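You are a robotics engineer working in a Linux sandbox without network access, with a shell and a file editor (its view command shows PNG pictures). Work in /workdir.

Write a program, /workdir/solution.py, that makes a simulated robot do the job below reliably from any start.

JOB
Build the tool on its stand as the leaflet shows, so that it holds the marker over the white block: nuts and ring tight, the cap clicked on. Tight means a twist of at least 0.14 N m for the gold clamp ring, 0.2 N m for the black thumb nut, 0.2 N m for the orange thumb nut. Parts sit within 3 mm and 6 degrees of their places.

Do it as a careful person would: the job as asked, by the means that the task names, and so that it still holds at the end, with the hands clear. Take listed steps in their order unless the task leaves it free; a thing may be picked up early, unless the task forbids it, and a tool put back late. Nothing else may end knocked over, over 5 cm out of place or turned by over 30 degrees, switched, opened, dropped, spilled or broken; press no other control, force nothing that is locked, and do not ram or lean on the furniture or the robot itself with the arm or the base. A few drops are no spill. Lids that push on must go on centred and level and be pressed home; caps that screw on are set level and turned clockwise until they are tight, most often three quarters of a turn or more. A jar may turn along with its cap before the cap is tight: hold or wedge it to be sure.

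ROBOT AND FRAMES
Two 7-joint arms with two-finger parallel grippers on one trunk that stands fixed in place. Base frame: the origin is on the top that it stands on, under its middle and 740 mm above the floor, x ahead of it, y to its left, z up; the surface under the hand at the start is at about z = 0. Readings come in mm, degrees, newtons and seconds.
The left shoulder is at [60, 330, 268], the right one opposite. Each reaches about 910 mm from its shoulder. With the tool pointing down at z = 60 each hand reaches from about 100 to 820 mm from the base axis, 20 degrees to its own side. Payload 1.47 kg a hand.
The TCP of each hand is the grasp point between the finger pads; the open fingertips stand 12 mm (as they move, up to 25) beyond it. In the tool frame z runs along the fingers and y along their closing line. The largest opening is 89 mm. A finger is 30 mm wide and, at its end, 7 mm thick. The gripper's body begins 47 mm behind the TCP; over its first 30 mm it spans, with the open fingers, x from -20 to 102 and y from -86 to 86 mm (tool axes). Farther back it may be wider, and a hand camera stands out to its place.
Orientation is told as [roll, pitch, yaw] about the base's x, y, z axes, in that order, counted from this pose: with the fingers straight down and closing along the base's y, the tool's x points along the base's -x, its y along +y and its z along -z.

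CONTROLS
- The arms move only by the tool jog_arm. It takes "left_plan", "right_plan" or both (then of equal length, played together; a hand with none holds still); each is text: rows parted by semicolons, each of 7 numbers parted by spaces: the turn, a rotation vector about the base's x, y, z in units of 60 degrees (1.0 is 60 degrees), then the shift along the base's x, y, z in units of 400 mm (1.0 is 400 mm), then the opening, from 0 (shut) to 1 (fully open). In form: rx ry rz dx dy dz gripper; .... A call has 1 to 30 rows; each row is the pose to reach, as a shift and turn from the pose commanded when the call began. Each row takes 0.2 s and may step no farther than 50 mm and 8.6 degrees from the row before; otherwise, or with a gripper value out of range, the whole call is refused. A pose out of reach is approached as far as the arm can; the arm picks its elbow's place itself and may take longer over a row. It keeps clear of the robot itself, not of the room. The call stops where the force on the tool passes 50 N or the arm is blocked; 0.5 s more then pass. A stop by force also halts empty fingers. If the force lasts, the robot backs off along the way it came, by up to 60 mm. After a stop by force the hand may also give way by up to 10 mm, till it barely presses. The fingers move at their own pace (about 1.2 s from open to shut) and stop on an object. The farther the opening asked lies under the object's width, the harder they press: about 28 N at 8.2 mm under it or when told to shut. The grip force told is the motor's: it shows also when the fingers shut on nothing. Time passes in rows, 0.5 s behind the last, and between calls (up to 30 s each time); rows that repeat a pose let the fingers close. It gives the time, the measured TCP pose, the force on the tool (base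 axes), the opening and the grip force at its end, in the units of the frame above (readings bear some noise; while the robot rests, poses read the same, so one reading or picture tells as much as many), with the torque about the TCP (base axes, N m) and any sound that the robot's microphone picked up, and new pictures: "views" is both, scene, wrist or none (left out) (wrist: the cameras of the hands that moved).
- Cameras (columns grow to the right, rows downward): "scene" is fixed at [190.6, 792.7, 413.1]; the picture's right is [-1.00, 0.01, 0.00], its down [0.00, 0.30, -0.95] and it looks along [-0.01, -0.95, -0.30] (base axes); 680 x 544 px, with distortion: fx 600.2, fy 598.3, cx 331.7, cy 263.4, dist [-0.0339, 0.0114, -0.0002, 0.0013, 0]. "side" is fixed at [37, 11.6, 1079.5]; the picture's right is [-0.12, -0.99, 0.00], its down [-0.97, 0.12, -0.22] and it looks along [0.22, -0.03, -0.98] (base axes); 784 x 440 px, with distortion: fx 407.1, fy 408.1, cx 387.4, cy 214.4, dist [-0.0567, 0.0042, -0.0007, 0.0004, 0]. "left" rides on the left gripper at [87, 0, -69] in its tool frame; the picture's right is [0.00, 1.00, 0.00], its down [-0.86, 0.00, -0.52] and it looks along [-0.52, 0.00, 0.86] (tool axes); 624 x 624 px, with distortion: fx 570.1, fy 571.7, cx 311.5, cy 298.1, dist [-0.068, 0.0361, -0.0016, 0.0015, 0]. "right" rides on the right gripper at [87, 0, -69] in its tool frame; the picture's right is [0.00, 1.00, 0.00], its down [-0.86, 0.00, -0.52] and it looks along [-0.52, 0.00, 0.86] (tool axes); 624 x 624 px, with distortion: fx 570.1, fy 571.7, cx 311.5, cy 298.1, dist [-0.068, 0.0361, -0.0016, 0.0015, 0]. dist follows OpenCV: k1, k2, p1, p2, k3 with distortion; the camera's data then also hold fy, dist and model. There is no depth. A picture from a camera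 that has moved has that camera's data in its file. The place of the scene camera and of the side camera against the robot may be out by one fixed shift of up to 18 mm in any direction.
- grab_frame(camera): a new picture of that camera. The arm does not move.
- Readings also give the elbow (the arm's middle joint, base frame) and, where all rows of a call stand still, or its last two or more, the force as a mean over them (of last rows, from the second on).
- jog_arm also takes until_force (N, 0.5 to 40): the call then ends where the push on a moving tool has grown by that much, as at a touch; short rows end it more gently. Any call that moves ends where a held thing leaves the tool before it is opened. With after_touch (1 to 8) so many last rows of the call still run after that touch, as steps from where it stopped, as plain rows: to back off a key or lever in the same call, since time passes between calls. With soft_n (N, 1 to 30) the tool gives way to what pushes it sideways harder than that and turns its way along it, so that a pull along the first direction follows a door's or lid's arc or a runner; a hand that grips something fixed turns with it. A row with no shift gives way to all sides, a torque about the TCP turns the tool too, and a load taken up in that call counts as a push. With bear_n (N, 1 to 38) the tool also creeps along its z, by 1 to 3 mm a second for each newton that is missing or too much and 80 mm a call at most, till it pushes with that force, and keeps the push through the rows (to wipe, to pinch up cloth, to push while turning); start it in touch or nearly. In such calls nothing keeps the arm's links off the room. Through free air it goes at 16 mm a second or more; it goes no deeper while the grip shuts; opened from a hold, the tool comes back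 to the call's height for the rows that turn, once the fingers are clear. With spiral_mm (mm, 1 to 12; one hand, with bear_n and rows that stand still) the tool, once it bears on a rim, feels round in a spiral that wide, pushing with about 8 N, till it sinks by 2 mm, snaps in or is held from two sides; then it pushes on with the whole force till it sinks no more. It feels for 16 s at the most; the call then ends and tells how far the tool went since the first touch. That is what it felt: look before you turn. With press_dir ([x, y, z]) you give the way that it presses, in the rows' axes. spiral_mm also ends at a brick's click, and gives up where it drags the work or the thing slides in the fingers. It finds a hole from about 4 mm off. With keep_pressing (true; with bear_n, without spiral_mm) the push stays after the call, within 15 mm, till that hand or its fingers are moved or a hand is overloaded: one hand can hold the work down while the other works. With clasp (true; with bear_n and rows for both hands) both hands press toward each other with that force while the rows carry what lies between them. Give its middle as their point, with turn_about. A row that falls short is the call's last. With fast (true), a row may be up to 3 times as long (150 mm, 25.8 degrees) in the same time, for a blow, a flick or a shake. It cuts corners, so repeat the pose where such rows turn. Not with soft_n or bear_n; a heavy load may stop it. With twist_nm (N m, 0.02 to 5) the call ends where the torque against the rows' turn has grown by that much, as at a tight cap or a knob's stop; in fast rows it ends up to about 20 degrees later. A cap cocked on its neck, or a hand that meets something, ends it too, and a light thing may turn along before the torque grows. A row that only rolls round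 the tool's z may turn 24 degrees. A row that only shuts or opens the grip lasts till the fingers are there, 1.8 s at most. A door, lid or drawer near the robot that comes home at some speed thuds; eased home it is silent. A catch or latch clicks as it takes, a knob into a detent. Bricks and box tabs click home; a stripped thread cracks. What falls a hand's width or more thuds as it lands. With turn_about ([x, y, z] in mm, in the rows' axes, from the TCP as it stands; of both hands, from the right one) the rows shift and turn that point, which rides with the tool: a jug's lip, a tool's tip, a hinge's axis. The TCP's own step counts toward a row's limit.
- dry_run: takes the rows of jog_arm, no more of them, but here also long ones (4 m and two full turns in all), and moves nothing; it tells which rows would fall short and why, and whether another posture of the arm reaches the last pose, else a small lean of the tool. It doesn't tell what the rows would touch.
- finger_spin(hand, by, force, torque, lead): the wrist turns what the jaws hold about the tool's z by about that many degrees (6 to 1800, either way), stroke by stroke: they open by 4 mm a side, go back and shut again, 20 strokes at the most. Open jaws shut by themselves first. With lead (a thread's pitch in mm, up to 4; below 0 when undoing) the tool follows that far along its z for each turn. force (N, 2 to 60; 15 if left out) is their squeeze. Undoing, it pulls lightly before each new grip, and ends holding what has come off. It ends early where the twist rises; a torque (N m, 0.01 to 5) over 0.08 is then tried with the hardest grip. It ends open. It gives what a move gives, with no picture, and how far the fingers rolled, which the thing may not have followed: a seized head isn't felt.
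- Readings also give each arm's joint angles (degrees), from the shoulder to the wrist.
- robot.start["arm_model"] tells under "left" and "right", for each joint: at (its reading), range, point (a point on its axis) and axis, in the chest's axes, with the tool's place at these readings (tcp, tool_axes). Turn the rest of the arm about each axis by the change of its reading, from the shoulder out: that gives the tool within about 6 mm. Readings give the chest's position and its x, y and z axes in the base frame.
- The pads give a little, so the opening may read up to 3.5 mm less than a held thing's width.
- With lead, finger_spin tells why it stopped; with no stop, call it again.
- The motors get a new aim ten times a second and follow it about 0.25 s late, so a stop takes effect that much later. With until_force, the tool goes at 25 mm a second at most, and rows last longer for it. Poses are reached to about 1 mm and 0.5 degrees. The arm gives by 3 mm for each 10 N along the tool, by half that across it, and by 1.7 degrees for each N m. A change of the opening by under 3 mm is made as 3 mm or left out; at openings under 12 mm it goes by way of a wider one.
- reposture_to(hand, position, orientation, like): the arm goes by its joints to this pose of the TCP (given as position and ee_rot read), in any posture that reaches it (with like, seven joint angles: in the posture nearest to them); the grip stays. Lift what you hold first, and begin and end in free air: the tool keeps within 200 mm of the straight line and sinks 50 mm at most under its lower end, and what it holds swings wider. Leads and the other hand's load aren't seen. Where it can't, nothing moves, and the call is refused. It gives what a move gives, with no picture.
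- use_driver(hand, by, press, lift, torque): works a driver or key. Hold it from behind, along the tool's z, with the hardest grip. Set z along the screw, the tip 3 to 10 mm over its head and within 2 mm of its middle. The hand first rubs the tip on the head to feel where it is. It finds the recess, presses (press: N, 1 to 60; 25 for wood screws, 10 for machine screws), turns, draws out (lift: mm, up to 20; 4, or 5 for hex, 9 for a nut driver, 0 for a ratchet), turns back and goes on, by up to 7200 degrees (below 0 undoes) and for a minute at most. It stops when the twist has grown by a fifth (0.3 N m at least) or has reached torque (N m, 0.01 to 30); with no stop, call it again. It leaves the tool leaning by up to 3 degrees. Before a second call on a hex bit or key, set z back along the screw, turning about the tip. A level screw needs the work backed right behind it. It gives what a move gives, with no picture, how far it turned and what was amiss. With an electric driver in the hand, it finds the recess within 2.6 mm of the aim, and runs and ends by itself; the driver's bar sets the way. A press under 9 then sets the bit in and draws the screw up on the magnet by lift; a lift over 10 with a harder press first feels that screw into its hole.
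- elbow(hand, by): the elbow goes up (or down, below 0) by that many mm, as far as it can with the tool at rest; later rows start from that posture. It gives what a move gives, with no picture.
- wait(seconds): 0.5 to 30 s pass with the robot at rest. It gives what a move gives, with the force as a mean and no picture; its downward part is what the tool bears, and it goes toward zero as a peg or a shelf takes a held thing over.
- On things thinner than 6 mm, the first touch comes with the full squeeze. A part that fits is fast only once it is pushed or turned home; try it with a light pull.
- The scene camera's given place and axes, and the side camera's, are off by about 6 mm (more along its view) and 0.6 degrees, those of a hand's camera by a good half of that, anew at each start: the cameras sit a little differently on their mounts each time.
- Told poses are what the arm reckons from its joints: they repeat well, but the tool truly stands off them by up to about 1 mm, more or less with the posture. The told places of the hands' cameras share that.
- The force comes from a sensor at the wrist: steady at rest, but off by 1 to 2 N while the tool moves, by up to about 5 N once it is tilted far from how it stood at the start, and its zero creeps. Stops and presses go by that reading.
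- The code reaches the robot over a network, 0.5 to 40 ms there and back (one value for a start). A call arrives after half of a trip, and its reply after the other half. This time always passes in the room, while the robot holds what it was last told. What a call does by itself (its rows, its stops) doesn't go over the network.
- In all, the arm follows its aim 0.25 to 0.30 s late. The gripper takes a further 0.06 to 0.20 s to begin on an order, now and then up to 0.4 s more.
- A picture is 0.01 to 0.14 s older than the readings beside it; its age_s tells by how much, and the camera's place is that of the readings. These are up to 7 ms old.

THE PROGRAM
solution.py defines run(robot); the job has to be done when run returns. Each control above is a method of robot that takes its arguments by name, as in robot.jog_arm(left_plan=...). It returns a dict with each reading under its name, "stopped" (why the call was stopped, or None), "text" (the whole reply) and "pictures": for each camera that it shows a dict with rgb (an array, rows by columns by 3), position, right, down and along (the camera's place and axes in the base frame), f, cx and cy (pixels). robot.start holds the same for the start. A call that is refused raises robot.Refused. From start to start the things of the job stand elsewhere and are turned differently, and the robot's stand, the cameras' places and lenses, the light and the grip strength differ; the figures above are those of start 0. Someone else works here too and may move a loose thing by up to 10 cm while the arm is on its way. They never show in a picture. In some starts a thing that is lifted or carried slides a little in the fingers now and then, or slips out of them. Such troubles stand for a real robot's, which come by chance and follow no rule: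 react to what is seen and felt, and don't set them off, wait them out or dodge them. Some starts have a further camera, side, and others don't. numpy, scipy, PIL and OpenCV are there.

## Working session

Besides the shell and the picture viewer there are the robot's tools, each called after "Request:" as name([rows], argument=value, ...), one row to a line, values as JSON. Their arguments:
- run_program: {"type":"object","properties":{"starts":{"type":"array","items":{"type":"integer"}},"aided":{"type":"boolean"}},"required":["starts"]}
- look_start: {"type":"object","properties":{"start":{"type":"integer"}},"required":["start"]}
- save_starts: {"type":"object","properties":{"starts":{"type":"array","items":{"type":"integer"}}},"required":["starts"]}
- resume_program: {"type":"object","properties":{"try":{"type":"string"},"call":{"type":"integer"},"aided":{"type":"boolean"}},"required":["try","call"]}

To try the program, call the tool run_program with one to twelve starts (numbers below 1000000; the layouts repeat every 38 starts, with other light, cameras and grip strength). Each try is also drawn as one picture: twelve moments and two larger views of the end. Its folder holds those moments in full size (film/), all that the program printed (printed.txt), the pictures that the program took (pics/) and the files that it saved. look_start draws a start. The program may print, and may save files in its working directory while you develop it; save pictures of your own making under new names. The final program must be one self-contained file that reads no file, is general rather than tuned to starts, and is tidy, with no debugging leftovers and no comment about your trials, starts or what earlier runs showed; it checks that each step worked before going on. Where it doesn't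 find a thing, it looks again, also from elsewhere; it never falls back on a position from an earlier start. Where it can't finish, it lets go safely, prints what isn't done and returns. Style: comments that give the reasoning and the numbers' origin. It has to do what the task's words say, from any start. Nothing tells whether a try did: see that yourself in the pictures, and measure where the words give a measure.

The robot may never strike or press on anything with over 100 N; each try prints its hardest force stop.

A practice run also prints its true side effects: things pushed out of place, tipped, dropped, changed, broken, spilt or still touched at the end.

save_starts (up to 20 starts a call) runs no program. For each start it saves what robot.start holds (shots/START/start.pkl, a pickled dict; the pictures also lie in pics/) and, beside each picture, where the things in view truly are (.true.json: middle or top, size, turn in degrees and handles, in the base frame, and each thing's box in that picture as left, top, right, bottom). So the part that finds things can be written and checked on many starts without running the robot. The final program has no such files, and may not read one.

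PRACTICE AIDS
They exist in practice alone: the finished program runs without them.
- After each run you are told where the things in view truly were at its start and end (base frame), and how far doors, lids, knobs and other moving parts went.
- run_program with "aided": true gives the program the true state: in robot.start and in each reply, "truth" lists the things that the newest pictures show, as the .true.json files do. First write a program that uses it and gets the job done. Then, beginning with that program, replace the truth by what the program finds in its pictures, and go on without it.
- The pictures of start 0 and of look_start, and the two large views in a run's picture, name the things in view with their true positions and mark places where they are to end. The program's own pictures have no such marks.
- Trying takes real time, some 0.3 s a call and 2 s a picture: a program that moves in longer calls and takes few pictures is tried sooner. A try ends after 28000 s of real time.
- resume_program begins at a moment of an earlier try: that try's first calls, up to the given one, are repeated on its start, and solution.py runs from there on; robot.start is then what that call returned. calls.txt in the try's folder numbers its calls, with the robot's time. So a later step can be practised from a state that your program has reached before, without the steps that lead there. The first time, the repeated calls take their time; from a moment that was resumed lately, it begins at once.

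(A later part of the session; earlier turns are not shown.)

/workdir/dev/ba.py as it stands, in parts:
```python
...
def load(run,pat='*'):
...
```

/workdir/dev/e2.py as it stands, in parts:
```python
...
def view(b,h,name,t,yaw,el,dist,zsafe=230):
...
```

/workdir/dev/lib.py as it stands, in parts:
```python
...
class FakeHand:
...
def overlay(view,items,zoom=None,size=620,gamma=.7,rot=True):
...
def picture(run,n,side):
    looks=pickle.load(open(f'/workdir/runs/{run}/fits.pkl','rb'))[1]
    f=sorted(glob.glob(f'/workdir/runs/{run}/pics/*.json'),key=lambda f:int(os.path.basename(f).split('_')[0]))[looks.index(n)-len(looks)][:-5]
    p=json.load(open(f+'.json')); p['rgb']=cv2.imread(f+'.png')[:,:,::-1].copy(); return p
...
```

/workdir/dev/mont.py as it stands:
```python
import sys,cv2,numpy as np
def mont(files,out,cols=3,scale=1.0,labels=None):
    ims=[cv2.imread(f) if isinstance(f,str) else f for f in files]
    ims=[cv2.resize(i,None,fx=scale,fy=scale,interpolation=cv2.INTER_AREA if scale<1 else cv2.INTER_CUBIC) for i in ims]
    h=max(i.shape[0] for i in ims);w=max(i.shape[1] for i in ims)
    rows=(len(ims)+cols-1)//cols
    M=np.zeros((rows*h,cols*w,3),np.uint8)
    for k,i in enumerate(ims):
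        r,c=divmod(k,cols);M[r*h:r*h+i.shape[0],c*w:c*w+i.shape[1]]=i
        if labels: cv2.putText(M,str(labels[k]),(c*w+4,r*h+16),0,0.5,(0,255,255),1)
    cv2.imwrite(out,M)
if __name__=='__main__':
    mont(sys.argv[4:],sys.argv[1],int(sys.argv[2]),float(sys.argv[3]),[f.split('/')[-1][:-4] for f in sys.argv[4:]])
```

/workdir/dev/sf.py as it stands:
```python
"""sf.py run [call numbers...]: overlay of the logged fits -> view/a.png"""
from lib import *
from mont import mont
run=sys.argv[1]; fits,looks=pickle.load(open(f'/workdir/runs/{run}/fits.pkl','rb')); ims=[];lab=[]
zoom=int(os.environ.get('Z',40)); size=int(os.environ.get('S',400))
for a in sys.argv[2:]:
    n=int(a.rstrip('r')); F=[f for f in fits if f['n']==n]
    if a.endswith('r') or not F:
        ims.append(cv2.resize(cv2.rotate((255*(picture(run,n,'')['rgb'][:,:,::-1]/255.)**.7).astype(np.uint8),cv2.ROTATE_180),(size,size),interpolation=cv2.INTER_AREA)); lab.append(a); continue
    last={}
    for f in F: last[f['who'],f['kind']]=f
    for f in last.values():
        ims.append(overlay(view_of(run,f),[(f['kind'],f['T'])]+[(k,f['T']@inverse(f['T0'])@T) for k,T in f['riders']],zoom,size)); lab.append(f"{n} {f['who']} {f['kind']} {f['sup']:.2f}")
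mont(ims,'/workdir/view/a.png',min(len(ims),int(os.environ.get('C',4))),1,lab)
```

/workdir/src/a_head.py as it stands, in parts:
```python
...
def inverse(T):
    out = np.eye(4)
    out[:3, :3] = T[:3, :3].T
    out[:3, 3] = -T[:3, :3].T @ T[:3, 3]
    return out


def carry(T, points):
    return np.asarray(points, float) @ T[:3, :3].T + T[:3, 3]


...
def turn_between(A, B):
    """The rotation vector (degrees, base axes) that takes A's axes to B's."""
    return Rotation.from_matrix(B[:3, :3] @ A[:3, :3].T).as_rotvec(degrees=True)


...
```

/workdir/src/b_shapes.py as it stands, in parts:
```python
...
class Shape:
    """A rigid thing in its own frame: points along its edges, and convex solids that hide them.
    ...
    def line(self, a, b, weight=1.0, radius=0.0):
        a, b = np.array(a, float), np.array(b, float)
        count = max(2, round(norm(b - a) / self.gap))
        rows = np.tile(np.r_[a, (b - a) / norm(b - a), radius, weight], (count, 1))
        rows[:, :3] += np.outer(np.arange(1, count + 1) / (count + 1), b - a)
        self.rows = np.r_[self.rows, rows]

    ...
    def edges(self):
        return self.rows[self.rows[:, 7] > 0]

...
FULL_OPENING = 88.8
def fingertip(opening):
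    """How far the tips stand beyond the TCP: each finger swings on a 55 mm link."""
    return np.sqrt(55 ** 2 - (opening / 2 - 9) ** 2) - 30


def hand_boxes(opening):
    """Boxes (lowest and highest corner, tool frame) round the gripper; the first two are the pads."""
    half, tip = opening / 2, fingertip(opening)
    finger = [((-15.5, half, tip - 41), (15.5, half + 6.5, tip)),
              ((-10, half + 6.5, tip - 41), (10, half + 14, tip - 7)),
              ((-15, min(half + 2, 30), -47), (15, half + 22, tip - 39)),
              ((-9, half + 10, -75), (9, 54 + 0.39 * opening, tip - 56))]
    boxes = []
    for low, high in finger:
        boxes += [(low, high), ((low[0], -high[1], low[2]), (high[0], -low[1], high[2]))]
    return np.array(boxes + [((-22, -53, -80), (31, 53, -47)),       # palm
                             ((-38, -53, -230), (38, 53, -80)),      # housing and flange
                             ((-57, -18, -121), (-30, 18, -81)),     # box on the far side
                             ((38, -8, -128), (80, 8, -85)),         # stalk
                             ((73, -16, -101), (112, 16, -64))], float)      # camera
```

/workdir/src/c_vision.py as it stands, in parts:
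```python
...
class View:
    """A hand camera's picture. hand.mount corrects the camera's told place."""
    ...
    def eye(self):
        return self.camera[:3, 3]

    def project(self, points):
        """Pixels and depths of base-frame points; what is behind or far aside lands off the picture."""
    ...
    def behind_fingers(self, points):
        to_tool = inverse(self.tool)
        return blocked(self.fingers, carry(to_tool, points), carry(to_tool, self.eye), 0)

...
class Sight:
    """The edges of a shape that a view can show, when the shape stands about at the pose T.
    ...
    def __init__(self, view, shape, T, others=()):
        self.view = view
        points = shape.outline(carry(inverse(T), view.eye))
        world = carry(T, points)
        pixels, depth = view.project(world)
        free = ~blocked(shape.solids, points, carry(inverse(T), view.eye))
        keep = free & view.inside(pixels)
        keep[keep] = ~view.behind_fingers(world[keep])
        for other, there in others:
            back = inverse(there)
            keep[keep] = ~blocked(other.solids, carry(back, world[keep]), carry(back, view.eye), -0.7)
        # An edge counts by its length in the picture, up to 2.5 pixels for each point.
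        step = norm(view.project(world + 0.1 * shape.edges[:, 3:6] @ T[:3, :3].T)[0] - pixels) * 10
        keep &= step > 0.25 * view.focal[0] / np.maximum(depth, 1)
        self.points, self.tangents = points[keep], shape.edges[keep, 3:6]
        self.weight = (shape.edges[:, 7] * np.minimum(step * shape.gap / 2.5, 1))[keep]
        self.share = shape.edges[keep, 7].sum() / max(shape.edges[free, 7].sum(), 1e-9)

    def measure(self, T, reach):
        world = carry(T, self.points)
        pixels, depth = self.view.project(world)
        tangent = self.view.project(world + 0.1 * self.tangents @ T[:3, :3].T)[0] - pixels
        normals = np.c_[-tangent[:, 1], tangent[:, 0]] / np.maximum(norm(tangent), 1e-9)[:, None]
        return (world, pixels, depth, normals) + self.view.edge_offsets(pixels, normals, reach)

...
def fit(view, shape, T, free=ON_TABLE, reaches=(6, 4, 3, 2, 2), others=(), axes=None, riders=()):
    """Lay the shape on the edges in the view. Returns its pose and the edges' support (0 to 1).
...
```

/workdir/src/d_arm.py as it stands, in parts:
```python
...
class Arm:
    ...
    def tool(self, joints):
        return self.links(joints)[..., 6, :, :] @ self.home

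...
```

```bash
cd /workdir; cut -c1-200 runs/009_start0/log.txt | grep -v "^  File\|^    [a-z~^]* *[a-z_]*(\|~~~" | sed -n '1,24p;76,200p'
```

```text
STEP 0 mount at call 40
plan mount left 3.27 
  #41 t92/69 jog l 2  [290.0, -65.2, 219.9] [0.1, 0.1, -120.1] F [0.0, 0.2, 0.2] M [-0.03, -0.01, 0.0] w 72.0 0.0
  #42 t94/71 rep l 1  [327.6, -221.9, 212.9] [1.7, -2.0, 166.4] F [0.3, 0.2, -0.3] M [-0.02, 0.04, 0.01] w 72.0 0.0
  #43 t97/73 rep l 1  [309.7, -330.9, 139.1] [-0.2, -0.2, 92.2] F [0.2, 0.1, 0.0] M [-0.01, 0.03, 0.0] w 72.0 0.0
  #44 t98/75 jog l 3  [250.7, -330.5, 139.8] [0.2, 0.2, 92.1] F [0.1, 0.2, 0.1] M [-0.03, 0.02, 0.0] w 72.0 0.1
  #45 look left
    search mount 30 [(0.87, [2.1, 2.1]), (0.33, [2.6, -8.5])]
  #46 t100/77 jog l 4  [252.3, -328.7, 56.6] [0.1, 0.0, 93.8] F [-0.1, 0.0, 0.0] M [0.01, -0.01, 0.01] w 72.0 0.0
  #47 t102/79 jog l 9 {'until_force': 8} [252.3, -329.2, 24.5] [0.1, 0.1, 93.8] F [0.0, 0.0, 0.3] M [-0.01, -0.01, 0.0] w 72.0 0.2
  #48 t104/81 jog l 2  [252.1, -329.3, 24.7] [0.0, 0.1, 93.8] F [-0.2, 0.3, 0.2] M [-0.02, -0.03, 0.0] w 55.7 27.6
  #49 look left
    fit measure_hold mount sup 0.63 d [ 0.64  0.25 -0.93] [ 0.06  0.21 -0.14]
  #50 t106/84 jog l 6  [251.7, -328.7, 139.5] [0.1, 0.1, 93.7] F [0.4, 0.1, -1.1] M [-0.01, 0.05, 0.0] w 55.7 27.9
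  #51 t107/86 jog l 3  [312.1, -328.6, 138.5] [-0.1, 0.1, 93.7] F [0.2, -0.2, -1.1] M [0.02, 0.02, 0.01] w 55.7 27.7
  #52 t110/89 rep l 1  [290.8, -148.9, 137.9] [-0.4, -0.1, 30.0] F [0.2, 0.0, -0.9] M [0.0, 0.01, 0.0] w 55.7 27.5
  #53 t111/91 jog l 3  [291.2, -149.5, 82.1] [0.0, -0.2, 30.0] F [0.2, 0.0, -1.0] M [-0.01, 0.02, 0.0] w 55.7 27.8
  #54 look left
    fit measure_hold mount sup 0.69 d [0.02 0.01 0.02] [ 0.02 -0.03 -0.02]
    fit measure_work stand sup 0.90 d [0.12 0.4  0.48] [0.01 0.02 0.05]
  #55 t112/93 jog l 2  [290.7, -149.1, 45.4] [-0.1, -0.2, 30.6] F [0.0, 0.1, -1.1] M [-0.02, 0.0, 0.0] w 55.7 28.0
  #56 t113/94 jog l 2  [291.4, -149.1, 44.8] [-0.5, 0.1, 30.0] F [0.3, 0.2, -0.9] M [-0.02, 0.04, 0.0] w 55.7 28.0
  #57 t114/95 jog l 2  [291.4, -149.4, 46.3] [-0.1, -0.2, 30.1] F [0.1, 0.2, -1.1] M [-0.02, 0.01, 0.0] w 55.7 27.4
  #58 t116/98 jog l 10 {'until_force': 6.0} [290.3, -149.5, 36.6] [-0.4, 0.2, 30.5] F [-0.5, -1.4, 3.5] M [0.06, 0.09, -0.01] w 55.7 27.8
  #92 t160/149 jog l 2  [290.1, 49.6, 179.8] [0.4, -0.5, -89.8] F [0.0, 0.1, -0.3] M [0.0, -0.01, 0.0] w 24.9 27.8
  #93 t161/150 jog l 2  [290.3, 49.6, 179.6] [-0.1, -0.5, -90.3] F [0.2, 0.1, -0.3] M [-0.01, 0.01, 0.0] w 24.9 27.9
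  #94 t167/157 jog l 15 {'until_force': 6.0} [290.5, 50.1, 84.2] [0.3, -0.5, -90.3] F [0.2, 0.2, 0.8] M [0.01, 0.07, 0.0] w 24.9 28.0 stopped in row 15 (left hand): the force on the tool changed by as
height 2.09 force [0.2 0.2 0.8]
  #95 t168/158 jog l 2  [290.5, 50.1, 84.1] [0.3, -0.5, -89.8] F [0.2, 0.2, 0.2] M [-0.04, 0.02, 0.0] w 32.8 0.1
  #96 t171/160 jog l 8  [289.8, 50.2, 239.2] [0.4, -0.5, -89.8] F [0.4, 0.0, 0.0] M [0.0, 0.05, 0.0] w 32.8 0.0
  #97 look left
    fit measure_work stand sup 0.84 d [ 0.22 -0.01  0.11] [-0.05  0.14  0.02]
    fit do_step post sup 0.72 d [0.49 0.39 2.15] [-0.39 -0.22 -0.46]
STEP 3 post at call 97
plan post left 3.09 relay
  #98 t173/164 jog l 2  [289.8, 50.2, 239.1] [0.4, -0.5, -89.8] F [0.4, 0.0, 0.0] M [0.01, 0.05, 0.0] w 40.9 0.0
  #99 t177/166 rep l 1  [158.9, 151.5, 180.3] [-0.2, -30.0, 94.5] F [0.0, 0.2, 0.4] M [-0.06, 0.0, 0.0] w 40.9 0.0
  #100 look left
    search post 30 [(0.79, [1.6, 2.5])]
  #101 t178/167 jog l 4  [156.4, 197.4, 104.0] [0.1, -30.0, 94.0] F [0.0, 0.1, 0.4] M [-0.04, -0.01, 0.0] w 40.9 0.0
  #102 t180/169 jog l 7 {'until_force': 8} [155.9, 210.5, 80.0] [0.2, -30.1, 93.5] F [-0.1, 0.1, 0.2] M [-0.02, -0.02, -0.01] w 40.9 0.0
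  #103 t182/170 jog l 2  [155.9, 210.6, 79.9] [0.2, -30.1, 93.5] F [-0.2, 0.2, 0.2] M [-0.02, -0.03, -0.01] w 24.9 28.5
  #104 look left
    fit measure_hold post sup 0.87 d [ 1.39  0.16 -2.07] [-0.05  0.07  0.32]
  #105 t184/173 jog l 6  [159.5, 152.9, 179.3] [0.2, -30.1, 93.5] F [0.1, 0.4, -0.2] M [-0.08, 0.0, 0.01] w 24.9 27.9
  #106 t185/174 jog l 2  [159.4, 152.8, 193.5] [0.2, -30.1, 93.5] F [0.2, 0.2, -0.2] M [-0.04, 0.02, 0.02] w 24.9 27.5
  #107 t187/177 rep l 1  [432.1, 101.0, 192.9] [0.0, -30.3, 120.0] F [-0.1, 0.0, -0.3] M [-0.01, -0.02, -0.01] w 24.9 27.7
  #108 t188/178 jog l 2  [431.3, 100.7, 178.0] [0.1, -30.3, 119.9] F [-0.1, 0.2, -0.1] M [-0.05, -0.04, 0.0] w 24.9 28.2
  #109 look left
    fit measure_hold post sup 0.90 d [ 0.15 -0.01 -0.2 ] [ 0.03 -0.26  0.07]
  #110 t189/182 jog l 6  [404.7, 148.2, 86.4] [-0.1, -29.7, 120.0] F [0.0, 0.0, -0.2] M [-0.02, -0.02, 0.0] w 24.9 27.8
  #111 t191/185 jog l 7 {'until_force': 4} [404.0, 149.4, 80.0] [-0.1, -29.8, 120.0] F [0.1, 0.3, 0.9] M [-0.02, 0.0, 0.01] w 24.9 27.9 stopped in row 6 (left hand): the force on the tool changed by a
  #112 t192/186 jog l 2  [404.0, 149.4, 79.9] [-0.1, -29.8, 120.0] F [0.1, 0.1, 0.3] M [-0.03, -0.01, 0.01] w 41.7 0.0
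  #113 t194/188 jog l 6  [432.0, 100.3, 179.6] [-0.1, -29.8, 120.0] F [-0.1, 0.3, 0.0] M [-0.03, -0.01, 0.0] w 41.7 0.1
plan post left 0.2 
  #114 t198/191 rep l 1  [401.4, 153.0, 187.8] [0.1, -0.1, -59.9] F [0.3, -0.1, 0.2] M [0.02, 0.03, 0.0] w 41.7 0.0
  #115 look left
    search post 30 [(0.78, [0.5, 0.7])]
  #116 t200/193 jog l 4  [402.2, 155.2, 105.0] [-0.1, 0.1, -59.5] F [0.1, 0.1, 0.2] M [0.0, 0.0, 0.0] w 41.7 0.0
  #117 t202/196 jog l 9 {'until_force': 8} [402.0, 154.4, 72.9] [-0.1, 0.1, -59.5] F [0.1, 0.1, 0.1] M [-0.01, 0.0, 0.0] w 41.7 0.2
  #118 t204/198 jog l 2  [401.8, 154.6, 72.6] [-0.1, 0.1, -59.9] F [0.2, 0.2, 0.2] M [-0.01, 0.01, 0.0] w 24.9 28.1
  #119 look left
    fit measure_hold post sup 0.81 d [ 1.03  0.31 -1.43] [0.15 0.07 0.17]
  #120 t206/201 jog l 6  [402.0, 153.7, 187.8] [-0.1, 0.1, -59.9] F [0.2, -0.1, -0.5] M [0.02, 0.02, -0.01] w 24.9 27.6
  #121 t207/203 rep l 1  [290.0, -5.1, 217.2] [-0.1, -0.4, -90.2] F [0.3, 0.0, -0.3] M [0.01, 0.04, 0.0] w 24.9 27.2
  #122 look left
    fit measure_hold post sup 0.79 d [ 0.02 -0.02  0.01] [0.05 0.05 0.12]
    fit measure_work stand sup 0.79 d [ 0.01 -0.02 -0.04] [-0.07  0.05 -0.11]
  #123 t208/206 jog l 2  [291.2, -3.8, 180.1] [0.1, -0.1, -90.1] F [0.0, 0.0, -0.3] M [0.0, 0.0, 0.0] w 24.9 27.9
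  #124 t209/207 jog l 2  [291.0, -5.0, 180.0] [0.1, -0.1, -90.1] F [0.1, -0.2, -0.3] M [0.04, 0.01, 0.0] w 24.9 28.5
  #125 t210/208 jog l 2  [291.1, -3.7, 179.9] [0.1, -0.6, -90.1] F [0.1, 0.0, -0.3] M [0.01, 0.01, 0.0] w 24.9 28.1
  #126 t216/214 jog l 15 {'until_force': 6.0} [290.7, -4.9, 84.9] [-0.5, -0.1, -90.1] F [-0.1, 0.1, 0.8] M [0.04, 0.03, 0.01] w 24.9 27.7 stopped in row 15 (left hand): the force on the tool changed b
height 2.41 force [-0.1  0.1  0.8]
  #127 t218/215 jog l 2  [290.7, -4.9, 84.8] [-0.5, -0.1, -90.1] F [0.3, 0.1, 0.1] M [-0.01, 0.03, 0.0] w 32.5 0.1
  #128 t220/217 jog l 8  [290.5, -4.8, 239.8] [-0.3, -0.3, -90.1] F [0.3, -0.2, -0.1] M [0.03, 0.04, 0.0] w 32.5 0.1
  #129 look left
    fit measure_work stand sup 0.73 d [-0.24 -0.27 -0.39] [0.   0.03 0.05]
    fit do_step post sup 0.70 d [-0.04  0.16  3.41] [-0.72 -0.28  0.26]
STEP 4 body at call 129
plan body left 1.58 
  #130 t225/222 rep l 1  [295.9, 269.2, 162.2] [0.0, 0.0, 91.2] F [0.2, -0.2, -0.1] M [0.04, 0.03, 0.0] w 32.5 0.0
  #131 look left
    search body 30 [(0.46, [3.2, -113.1])]
Traceback (most recent call last):
<run_path>.Trouble: the body is not where it was

left [-0.5  -0.97  1.6 ] [ 0.24 -0.05  0.03]
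right [0. 0. 0.] [0. 0. 0.]
```

```bash
cd /workdir; python -c "
import numpy as np; print(np.load('dev/dims.npy')[:12].round(2))"; grep -n "mount\|def " dev/dims.py | head -20; python dev/sf.py 009_start0 49 54 97 119 122 131r
```

```text
[-0.83 -1.6   3.41  0.18 -0.07  0.01  0.22  1.24 -0.85  0.39  0.43 -0.26]
6:def stand(s,d):
14:def body(s,d):
25:def carr(s,d):
30:def green(s,d):
33:def mount(s,d):
36:def block(s,d):
37:    def at(y,z): return d['l']-d['sl']*z
45:def nut(s,d):
47:def post(s,d):
55:def rack(s,d):
66: mount=(mount,dict(r0=27.7,z0=10,r1=24.2,z1=22,z2=26,kx=11,ky=8,kz=33,tx=10,ty=7,tz=34)),
71:I=[('stand',291,-65,-90),('body',297,252,91),('carr',591,-246,-66),('green',244,-509,-84),('mount',251,-329,-27),('block',76,-109,161),('nut',381,13,0),('nut',397,-104,0),('nut',159,-12,0),('ring',151,-204,0),('post',388,150,-132),('post',155,217,3),('rack',428.5,-332,-91)]
78:    if j<ni or keys[j-ni][0] not in('mount','block','post'): x[j]=old[j]
82:def shape(m,x):
84:def cam(k,x):
87:def pose(i,x):
89:def proj(k,i,x,s,sel=slice(None),tang=False):
94:def draw(out,items):
133:  draw('view/a.png',[('mount1',4),('mount2',4),('block0',5),('ring1',5),('nut2',6),('ring1',9)])
```

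View /workdir/view/a.png

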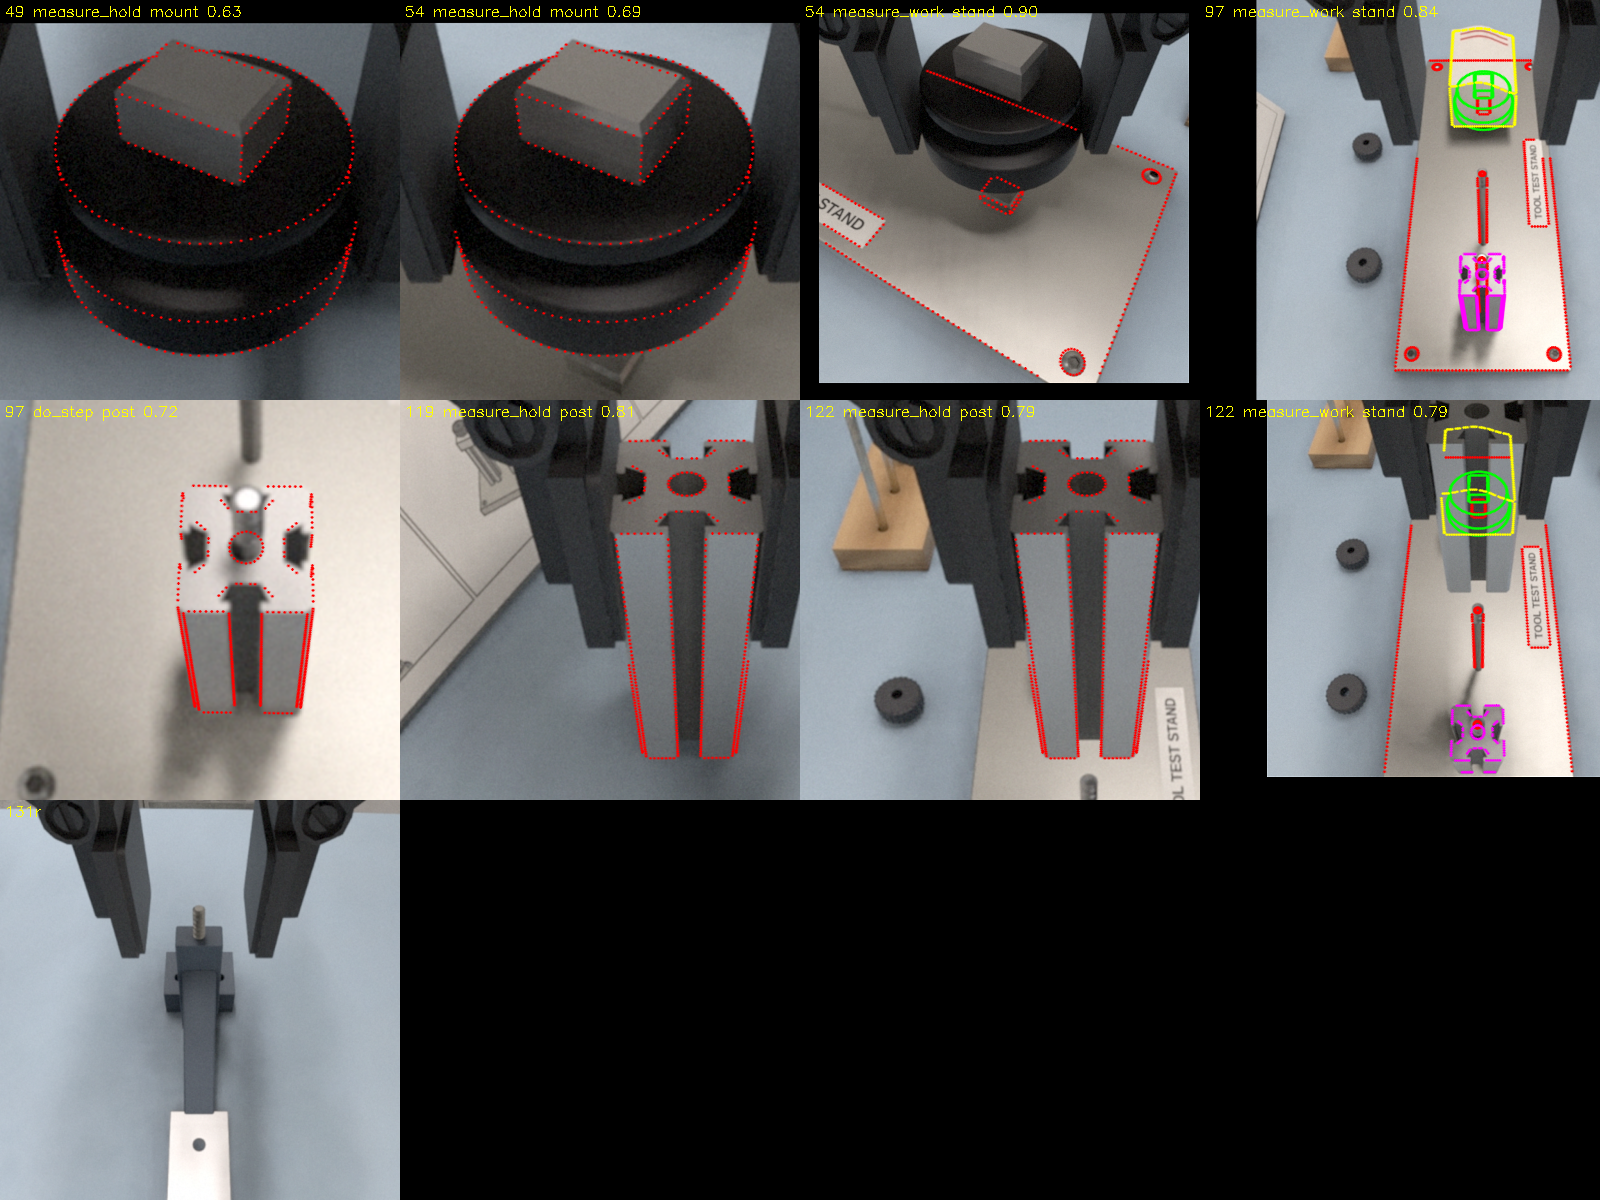

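```bash
cd /workdir; cat > /tmp/a.py <<'E'
import sys; sys.path.insert(0,'/workdir/dev')
from lib import *
from mont import mont
ims=[]
for run,n in (('008_start0',36),('009_start0',131)):
    im=cv2.rotate((255*(picture(run,n,'')['rgb'][:,:,::-1]/255.)**.45).astype(np.uint8),cv2.ROTATE_180)
    ims.append(cv2.resize(im[:280],None,fx=2.4,fy=2.4,interpolation=cv2.INTER_CUBIC))
mont(ims,'/workdir/view/a.png',1)
E
python /tmp/a.py
```

```text
(no output)
```

View /workdir/view/a.png

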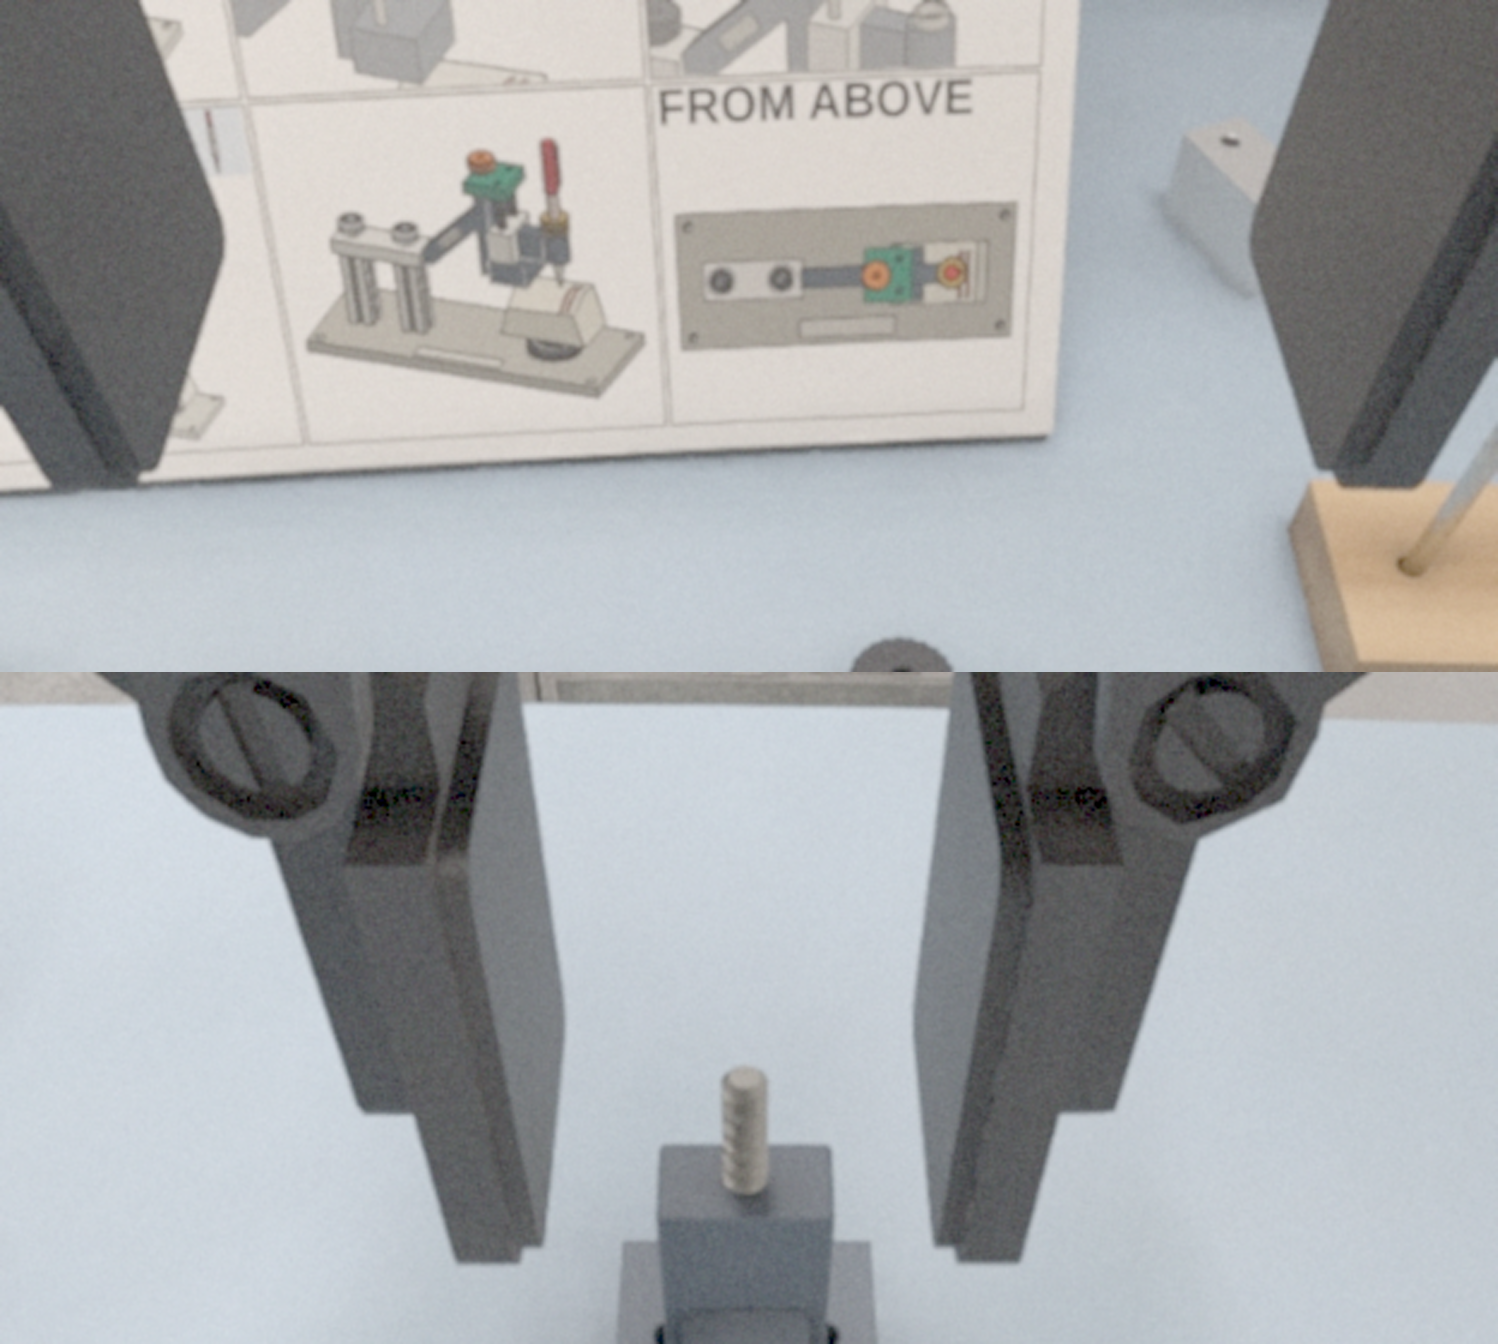

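```bash
cd /workdir; python - <<'E'
p='/workdir/src/c_vision.py'; s=open(p).read()
s=s.replace('''        keep[keep] = ~view.behind_fingers(world[keep])
''','''        if shape is not OPEN_FINGERS:
            keep[keep] = ~view.behind_fingers(world[keep])
''')
open(p,'w').write(s)
p='/workdir/src/b_shapes.py'; s=open(p).read()
s=s.replace('''def hand_boxes(opening):''','''def open_fingers_shape():
    """The outline of the fully open fingers against the table, in the tool frame."""
    s = Shape(0.6)
    half, tip = FULL_OPENING / 2, fingertip(FULL_OPENING)
    for y in (-1, 1):
        s.line((-15, y * half, tip - 26), (-15, y * half, tip - 3))              # the pad's far edge
        s.line((-13, y * half, tip - 1), (13, y * half, tip - 1))                # the pad's end
        s.line((15, y * (half + 2), tip), (15, y * (half + 6), tip), 3)          # the finger's end
        s.line((15, y * (half + 6.5), tip - 3), (15, y * (half + 6.5), tip - 0.5))
    s.middle = np.array([0, 0, tip])
    return s


OPEN_FINGERS = open_fingers_shape()


def hand_boxes(opening):''')
open(p,'w').write(s)
E
cat > dev/fing.py <<'E'
from lib import *
import lib
from mont import mont
np.set_printoptions(precision=2,suppress=True,linewidth=200)
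M=[];ims=[];R=[]
for i in range(38):
    st=pickle.load(open(f'/workdir/shots/{i}/start.pkl','rb'))
    for side in ('left','right'):
        v=View(st['pictures'][side],FakeHand(),88.8)
        T,s=fit(v,OPEN_FINGERS,v.tool,(4,4,4,.3,.3,.3),(40,24,16,10,6,4,3,2,2),axes=v.tool)
        m=inverse(v.told)@v.tool@inverse(T)@v.told
        M.append(np.r_[m[:3,3],turn_between(np.eye(4),m),s,st[side+'_grip_width']])
        S=Sight(v,OPEN_FINGERS,T); o,c=S.measure(T,3)[4:]; P=S.points
        grp=np.where(P[:,0]<-14,0,np.where(P[:,0]<14,1,np.where(np.abs(P[:,1])<50.6,2,3)))
        R.append([np.median((o*np.sign(P[:,1]))[grp==g]) if (grp==g).any() else np.nan for g in range(4)])
        if i<2: ims.append(overlay(v,[(OPEN_FINGERS,T)],None,620)[:330])
M=np.array(M); ok=M[:,6]>.7; print(M[:2]); print(ok.sum(),M[ok].mean(0),M[ok].std(0),np.sort(M[:,6])[:12]); print(np.nanmean(np.array(R)[ok],0),np.nanstd(np.array(R)[ok],0))
print(np.load('/workdir/dev/dims.npy')[:12].reshape(2,6))
mont(ims,'/workdir/view/a.png',2)
E
python dev/fing.py
```

```text
[[-0.79 -2.53  2.87  0.2  -0.01  0.09  0.64 88.8 ]
 [ 0.68  0.3  -1.23  0.24  0.12 -0.22  0.62 88.8 ]]
20 [ 0.43  0.45  2.01  0.02  0.04  0.04  0.77 88.8 ] [2.22 2.83 2.55 0.12 0.16 0.3  0.04 0.07] [0.31 0.38 0.39 0.52 0.54 0.56 0.58 0.58 0.58 0.59 0.59 0.59]
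[ 0.45  0.01 -0.02  0.31] [1.08 0.04 0.13 0.91]
[[-0.83 -1.6   3.41  0.18 -0.07  0.01]
 [ 0.22  1.24 -0.85  0.39  0.43 -0.26]]
```

View /workdir/view/a.png

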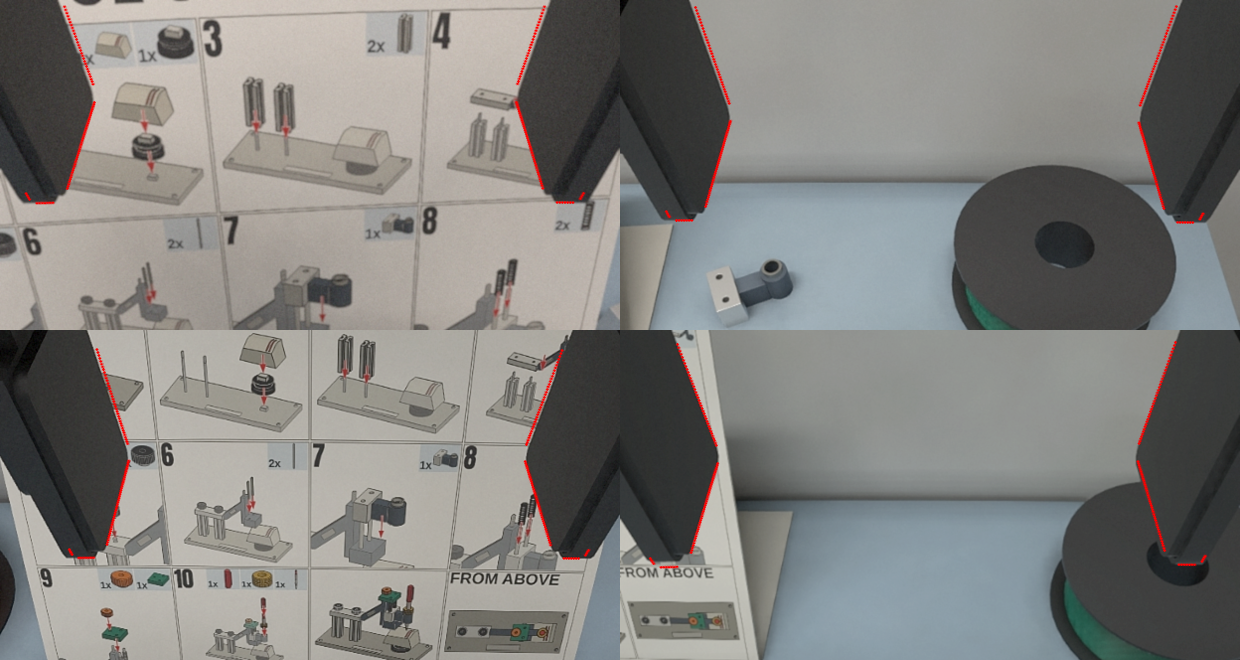

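```bash
cd /workdir; cat > dev/fing.py <<'E'
from lib import *
import lib
from mont import mont
from scipy.optimize import least_squares
np.set_printoptions(precision=2,suppress=True,linewidth=200)
half,tip=44.4,fingertip(88.8)
def lines(p):
    return [((p[0],half+p[4],tip-24),(p[0],half+p[4],tip-3),1),((-12,half+p[4],tip+p[1]),(12,half+p[4],tip+p[1]),1),((15,half+2,tip+p[2]),(15,half+6,tip+p[2]),3),((15,half+p[3],tip-6),(15,half+p[3],tip-1),1)]
def make(p):
    s=Shape(.6)
    for y in(-1,1):
        for a,b,w in lines(p): s.line(np.array(a)*(1,y,1),np.array(b)*(1,y,1),w)
    s.middle=np.array([0,0,tip]); lib.m.OPEN_FINGERS=s; return s
V=[]
for i in range(38):
    st=pickle.load(open(f'/workdir/shots/{i}/start.pkl','rb'))
    V+=[View(st['pictures'][side],FakeHand(),88.8) for side in('left','right')]
BA=np.load('/workdir/dev/dims.npy')[:12].reshape(2,6)
p=np.array([-14.,-1,0,7.3,0]); E=np.zeros((76,6))
for it in range(4):
    s=make(p); obs=[];S=[]
    for k,v in enumerate(V):
        v.hand=FakeHand(E[k])
        T,sup=fit(v,s,v.tool,(4,4,4,.3,.3,.3),(40,24,16,10,6,4) if it<2 else (4,3),axes=v.tool); S.append(sup)
        m=inverse(v.told)@v.tool@inverse(T)@v.camera; E[k]=np.r_[m[:3,3],turn_between(np.eye(4),m)]; v.hand=FakeHand(E[k])
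        G=Sight(v,s,v.tool); w,px,d,n,o,c=G.measure(v.tool,5 if it<2 else 3)
        idx=cKDTree(s.edges[:,:3]).query(G.points)[1]
        if sup>.5: obs.append((k,idx,px+n*o[:,None],n,c*G.weight))
    def cams(p,fitit=True):
        sh=make(p); out=[]
        for k,idx,px,n,w in obs:
            v=V[k]
            def r(e):
                v.hand=FakeHand(e); q=((v.project(carry(v.tool,sh.edges[idx,:3]))[0]-px)*n).sum(1)
                pri=(e-BA[k])/np.r_[.1,.1,.1,.02,.02,.02] if k<2 else e/np.r_[3,3,3,.3,.3,.3]
                return q*np.sqrt(w),pri
            q0,_=r(E[k]); W=1/np.sqrt(1+(q0/1.)**2) if not hasattr(v,'W') else v.W; v.W=W
            f=lambda e:np.r_[r(e)[0]*W,r(e)[1]]
            f0=f(E[k]); J=np.array([(f(E[k]+d*1e-3)-f0)/1e-3 for d in np.eye(6)]).T
            out.append(f0-J@np.linalg.lstsq(J,f0,rcond=None)[0])
        return np.concatenate(out+[[p[4]/.3]])
    for v in V: v.__dict__.pop('W',None)
    f0=cams(p); J=np.array([(cams(p+d*1e-2)-f0)/1e-2 for d in np.eye(5)]).T; p=p-np.linalg.lstsq(J,f0,rcond=None)[0]
    ok=np.array(S)>.7
    print(p,f0.std(),ok.sum(),E[ok].mean(0),E[ok].std(0)); print('  ',E[0]-BA[0],E[1]-BA[1],np.sort(S)[:8])
mont([overlay(V[k],[(s,V[k].tool)],None,620)[:330] for k in (0,1,*np.argsort(S)[:2])],'/workdir/view/a.png',2)
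E
time python dev/fing.py
```

```text
[-15.08  -0.49  -0.97   7.57   0.28] 0.5042031847088115 70 [-0.05 -0.45  0.35  0.02  0.04  0.09] [2.01 2.22 3.15 0.12 0.16 0.21]
   [ 0.12 -1.07 -0.18 -0.15  0.02  0.07] [ 0.37 -0.79 -0.15 -0.14 -0.27  0.04] [0.29 0.35 0.41 0.45 0.53 0.6  0.71 0.72]
[-15.43  -0.24  -1.05   7.65   0.42] 0.31181671181915865 69 [-0.03 -0.02  0.67 -0.09  0.04  0.09] [2.   2.18 3.19 0.19 0.23 0.22]
   [-0.05 -0.21  0.05 -0.04  0.09  0.07] [ 0.18 -0.16  0.09 -0.14 -0.19  0.03] [0.31 0.34 0.42 0.49 0.54 0.56 0.6  0.82]
[-15.52  -0.17  -1.07   7.66   0.46] 0.2832812313407868 69 [-0.03  0.11  0.63 -0.04  0.04  0.09] [2.01 2.16 3.2  0.24 0.27 0.23]
   [-0.12  0.15 -0.08  0.14  0.12  0.06] [ 0.14  0.1  -0.01 -0.02 -0.17  0.02] [0.35 0.37 0.44 0.49 0.59 0.59 0.6  0.82]
[-15.55  -0.15  -1.07   7.66   0.48] 0.2833585970301295 69 [-0.03  0.19  0.59  0.    0.04  0.09] [2.02 2.15 3.21 0.27 0.29 0.23]
   [-0.14  0.34 -0.15  0.25  0.13  0.06] [ 0.12  0.23 -0.06  0.05 -0.17  0.02] [0.36 0.36 0.43 0.48 0.6  0.61 0.63 0.82]
real	0m10.156s
user	0m9.357s
sys	0m0.952s
```

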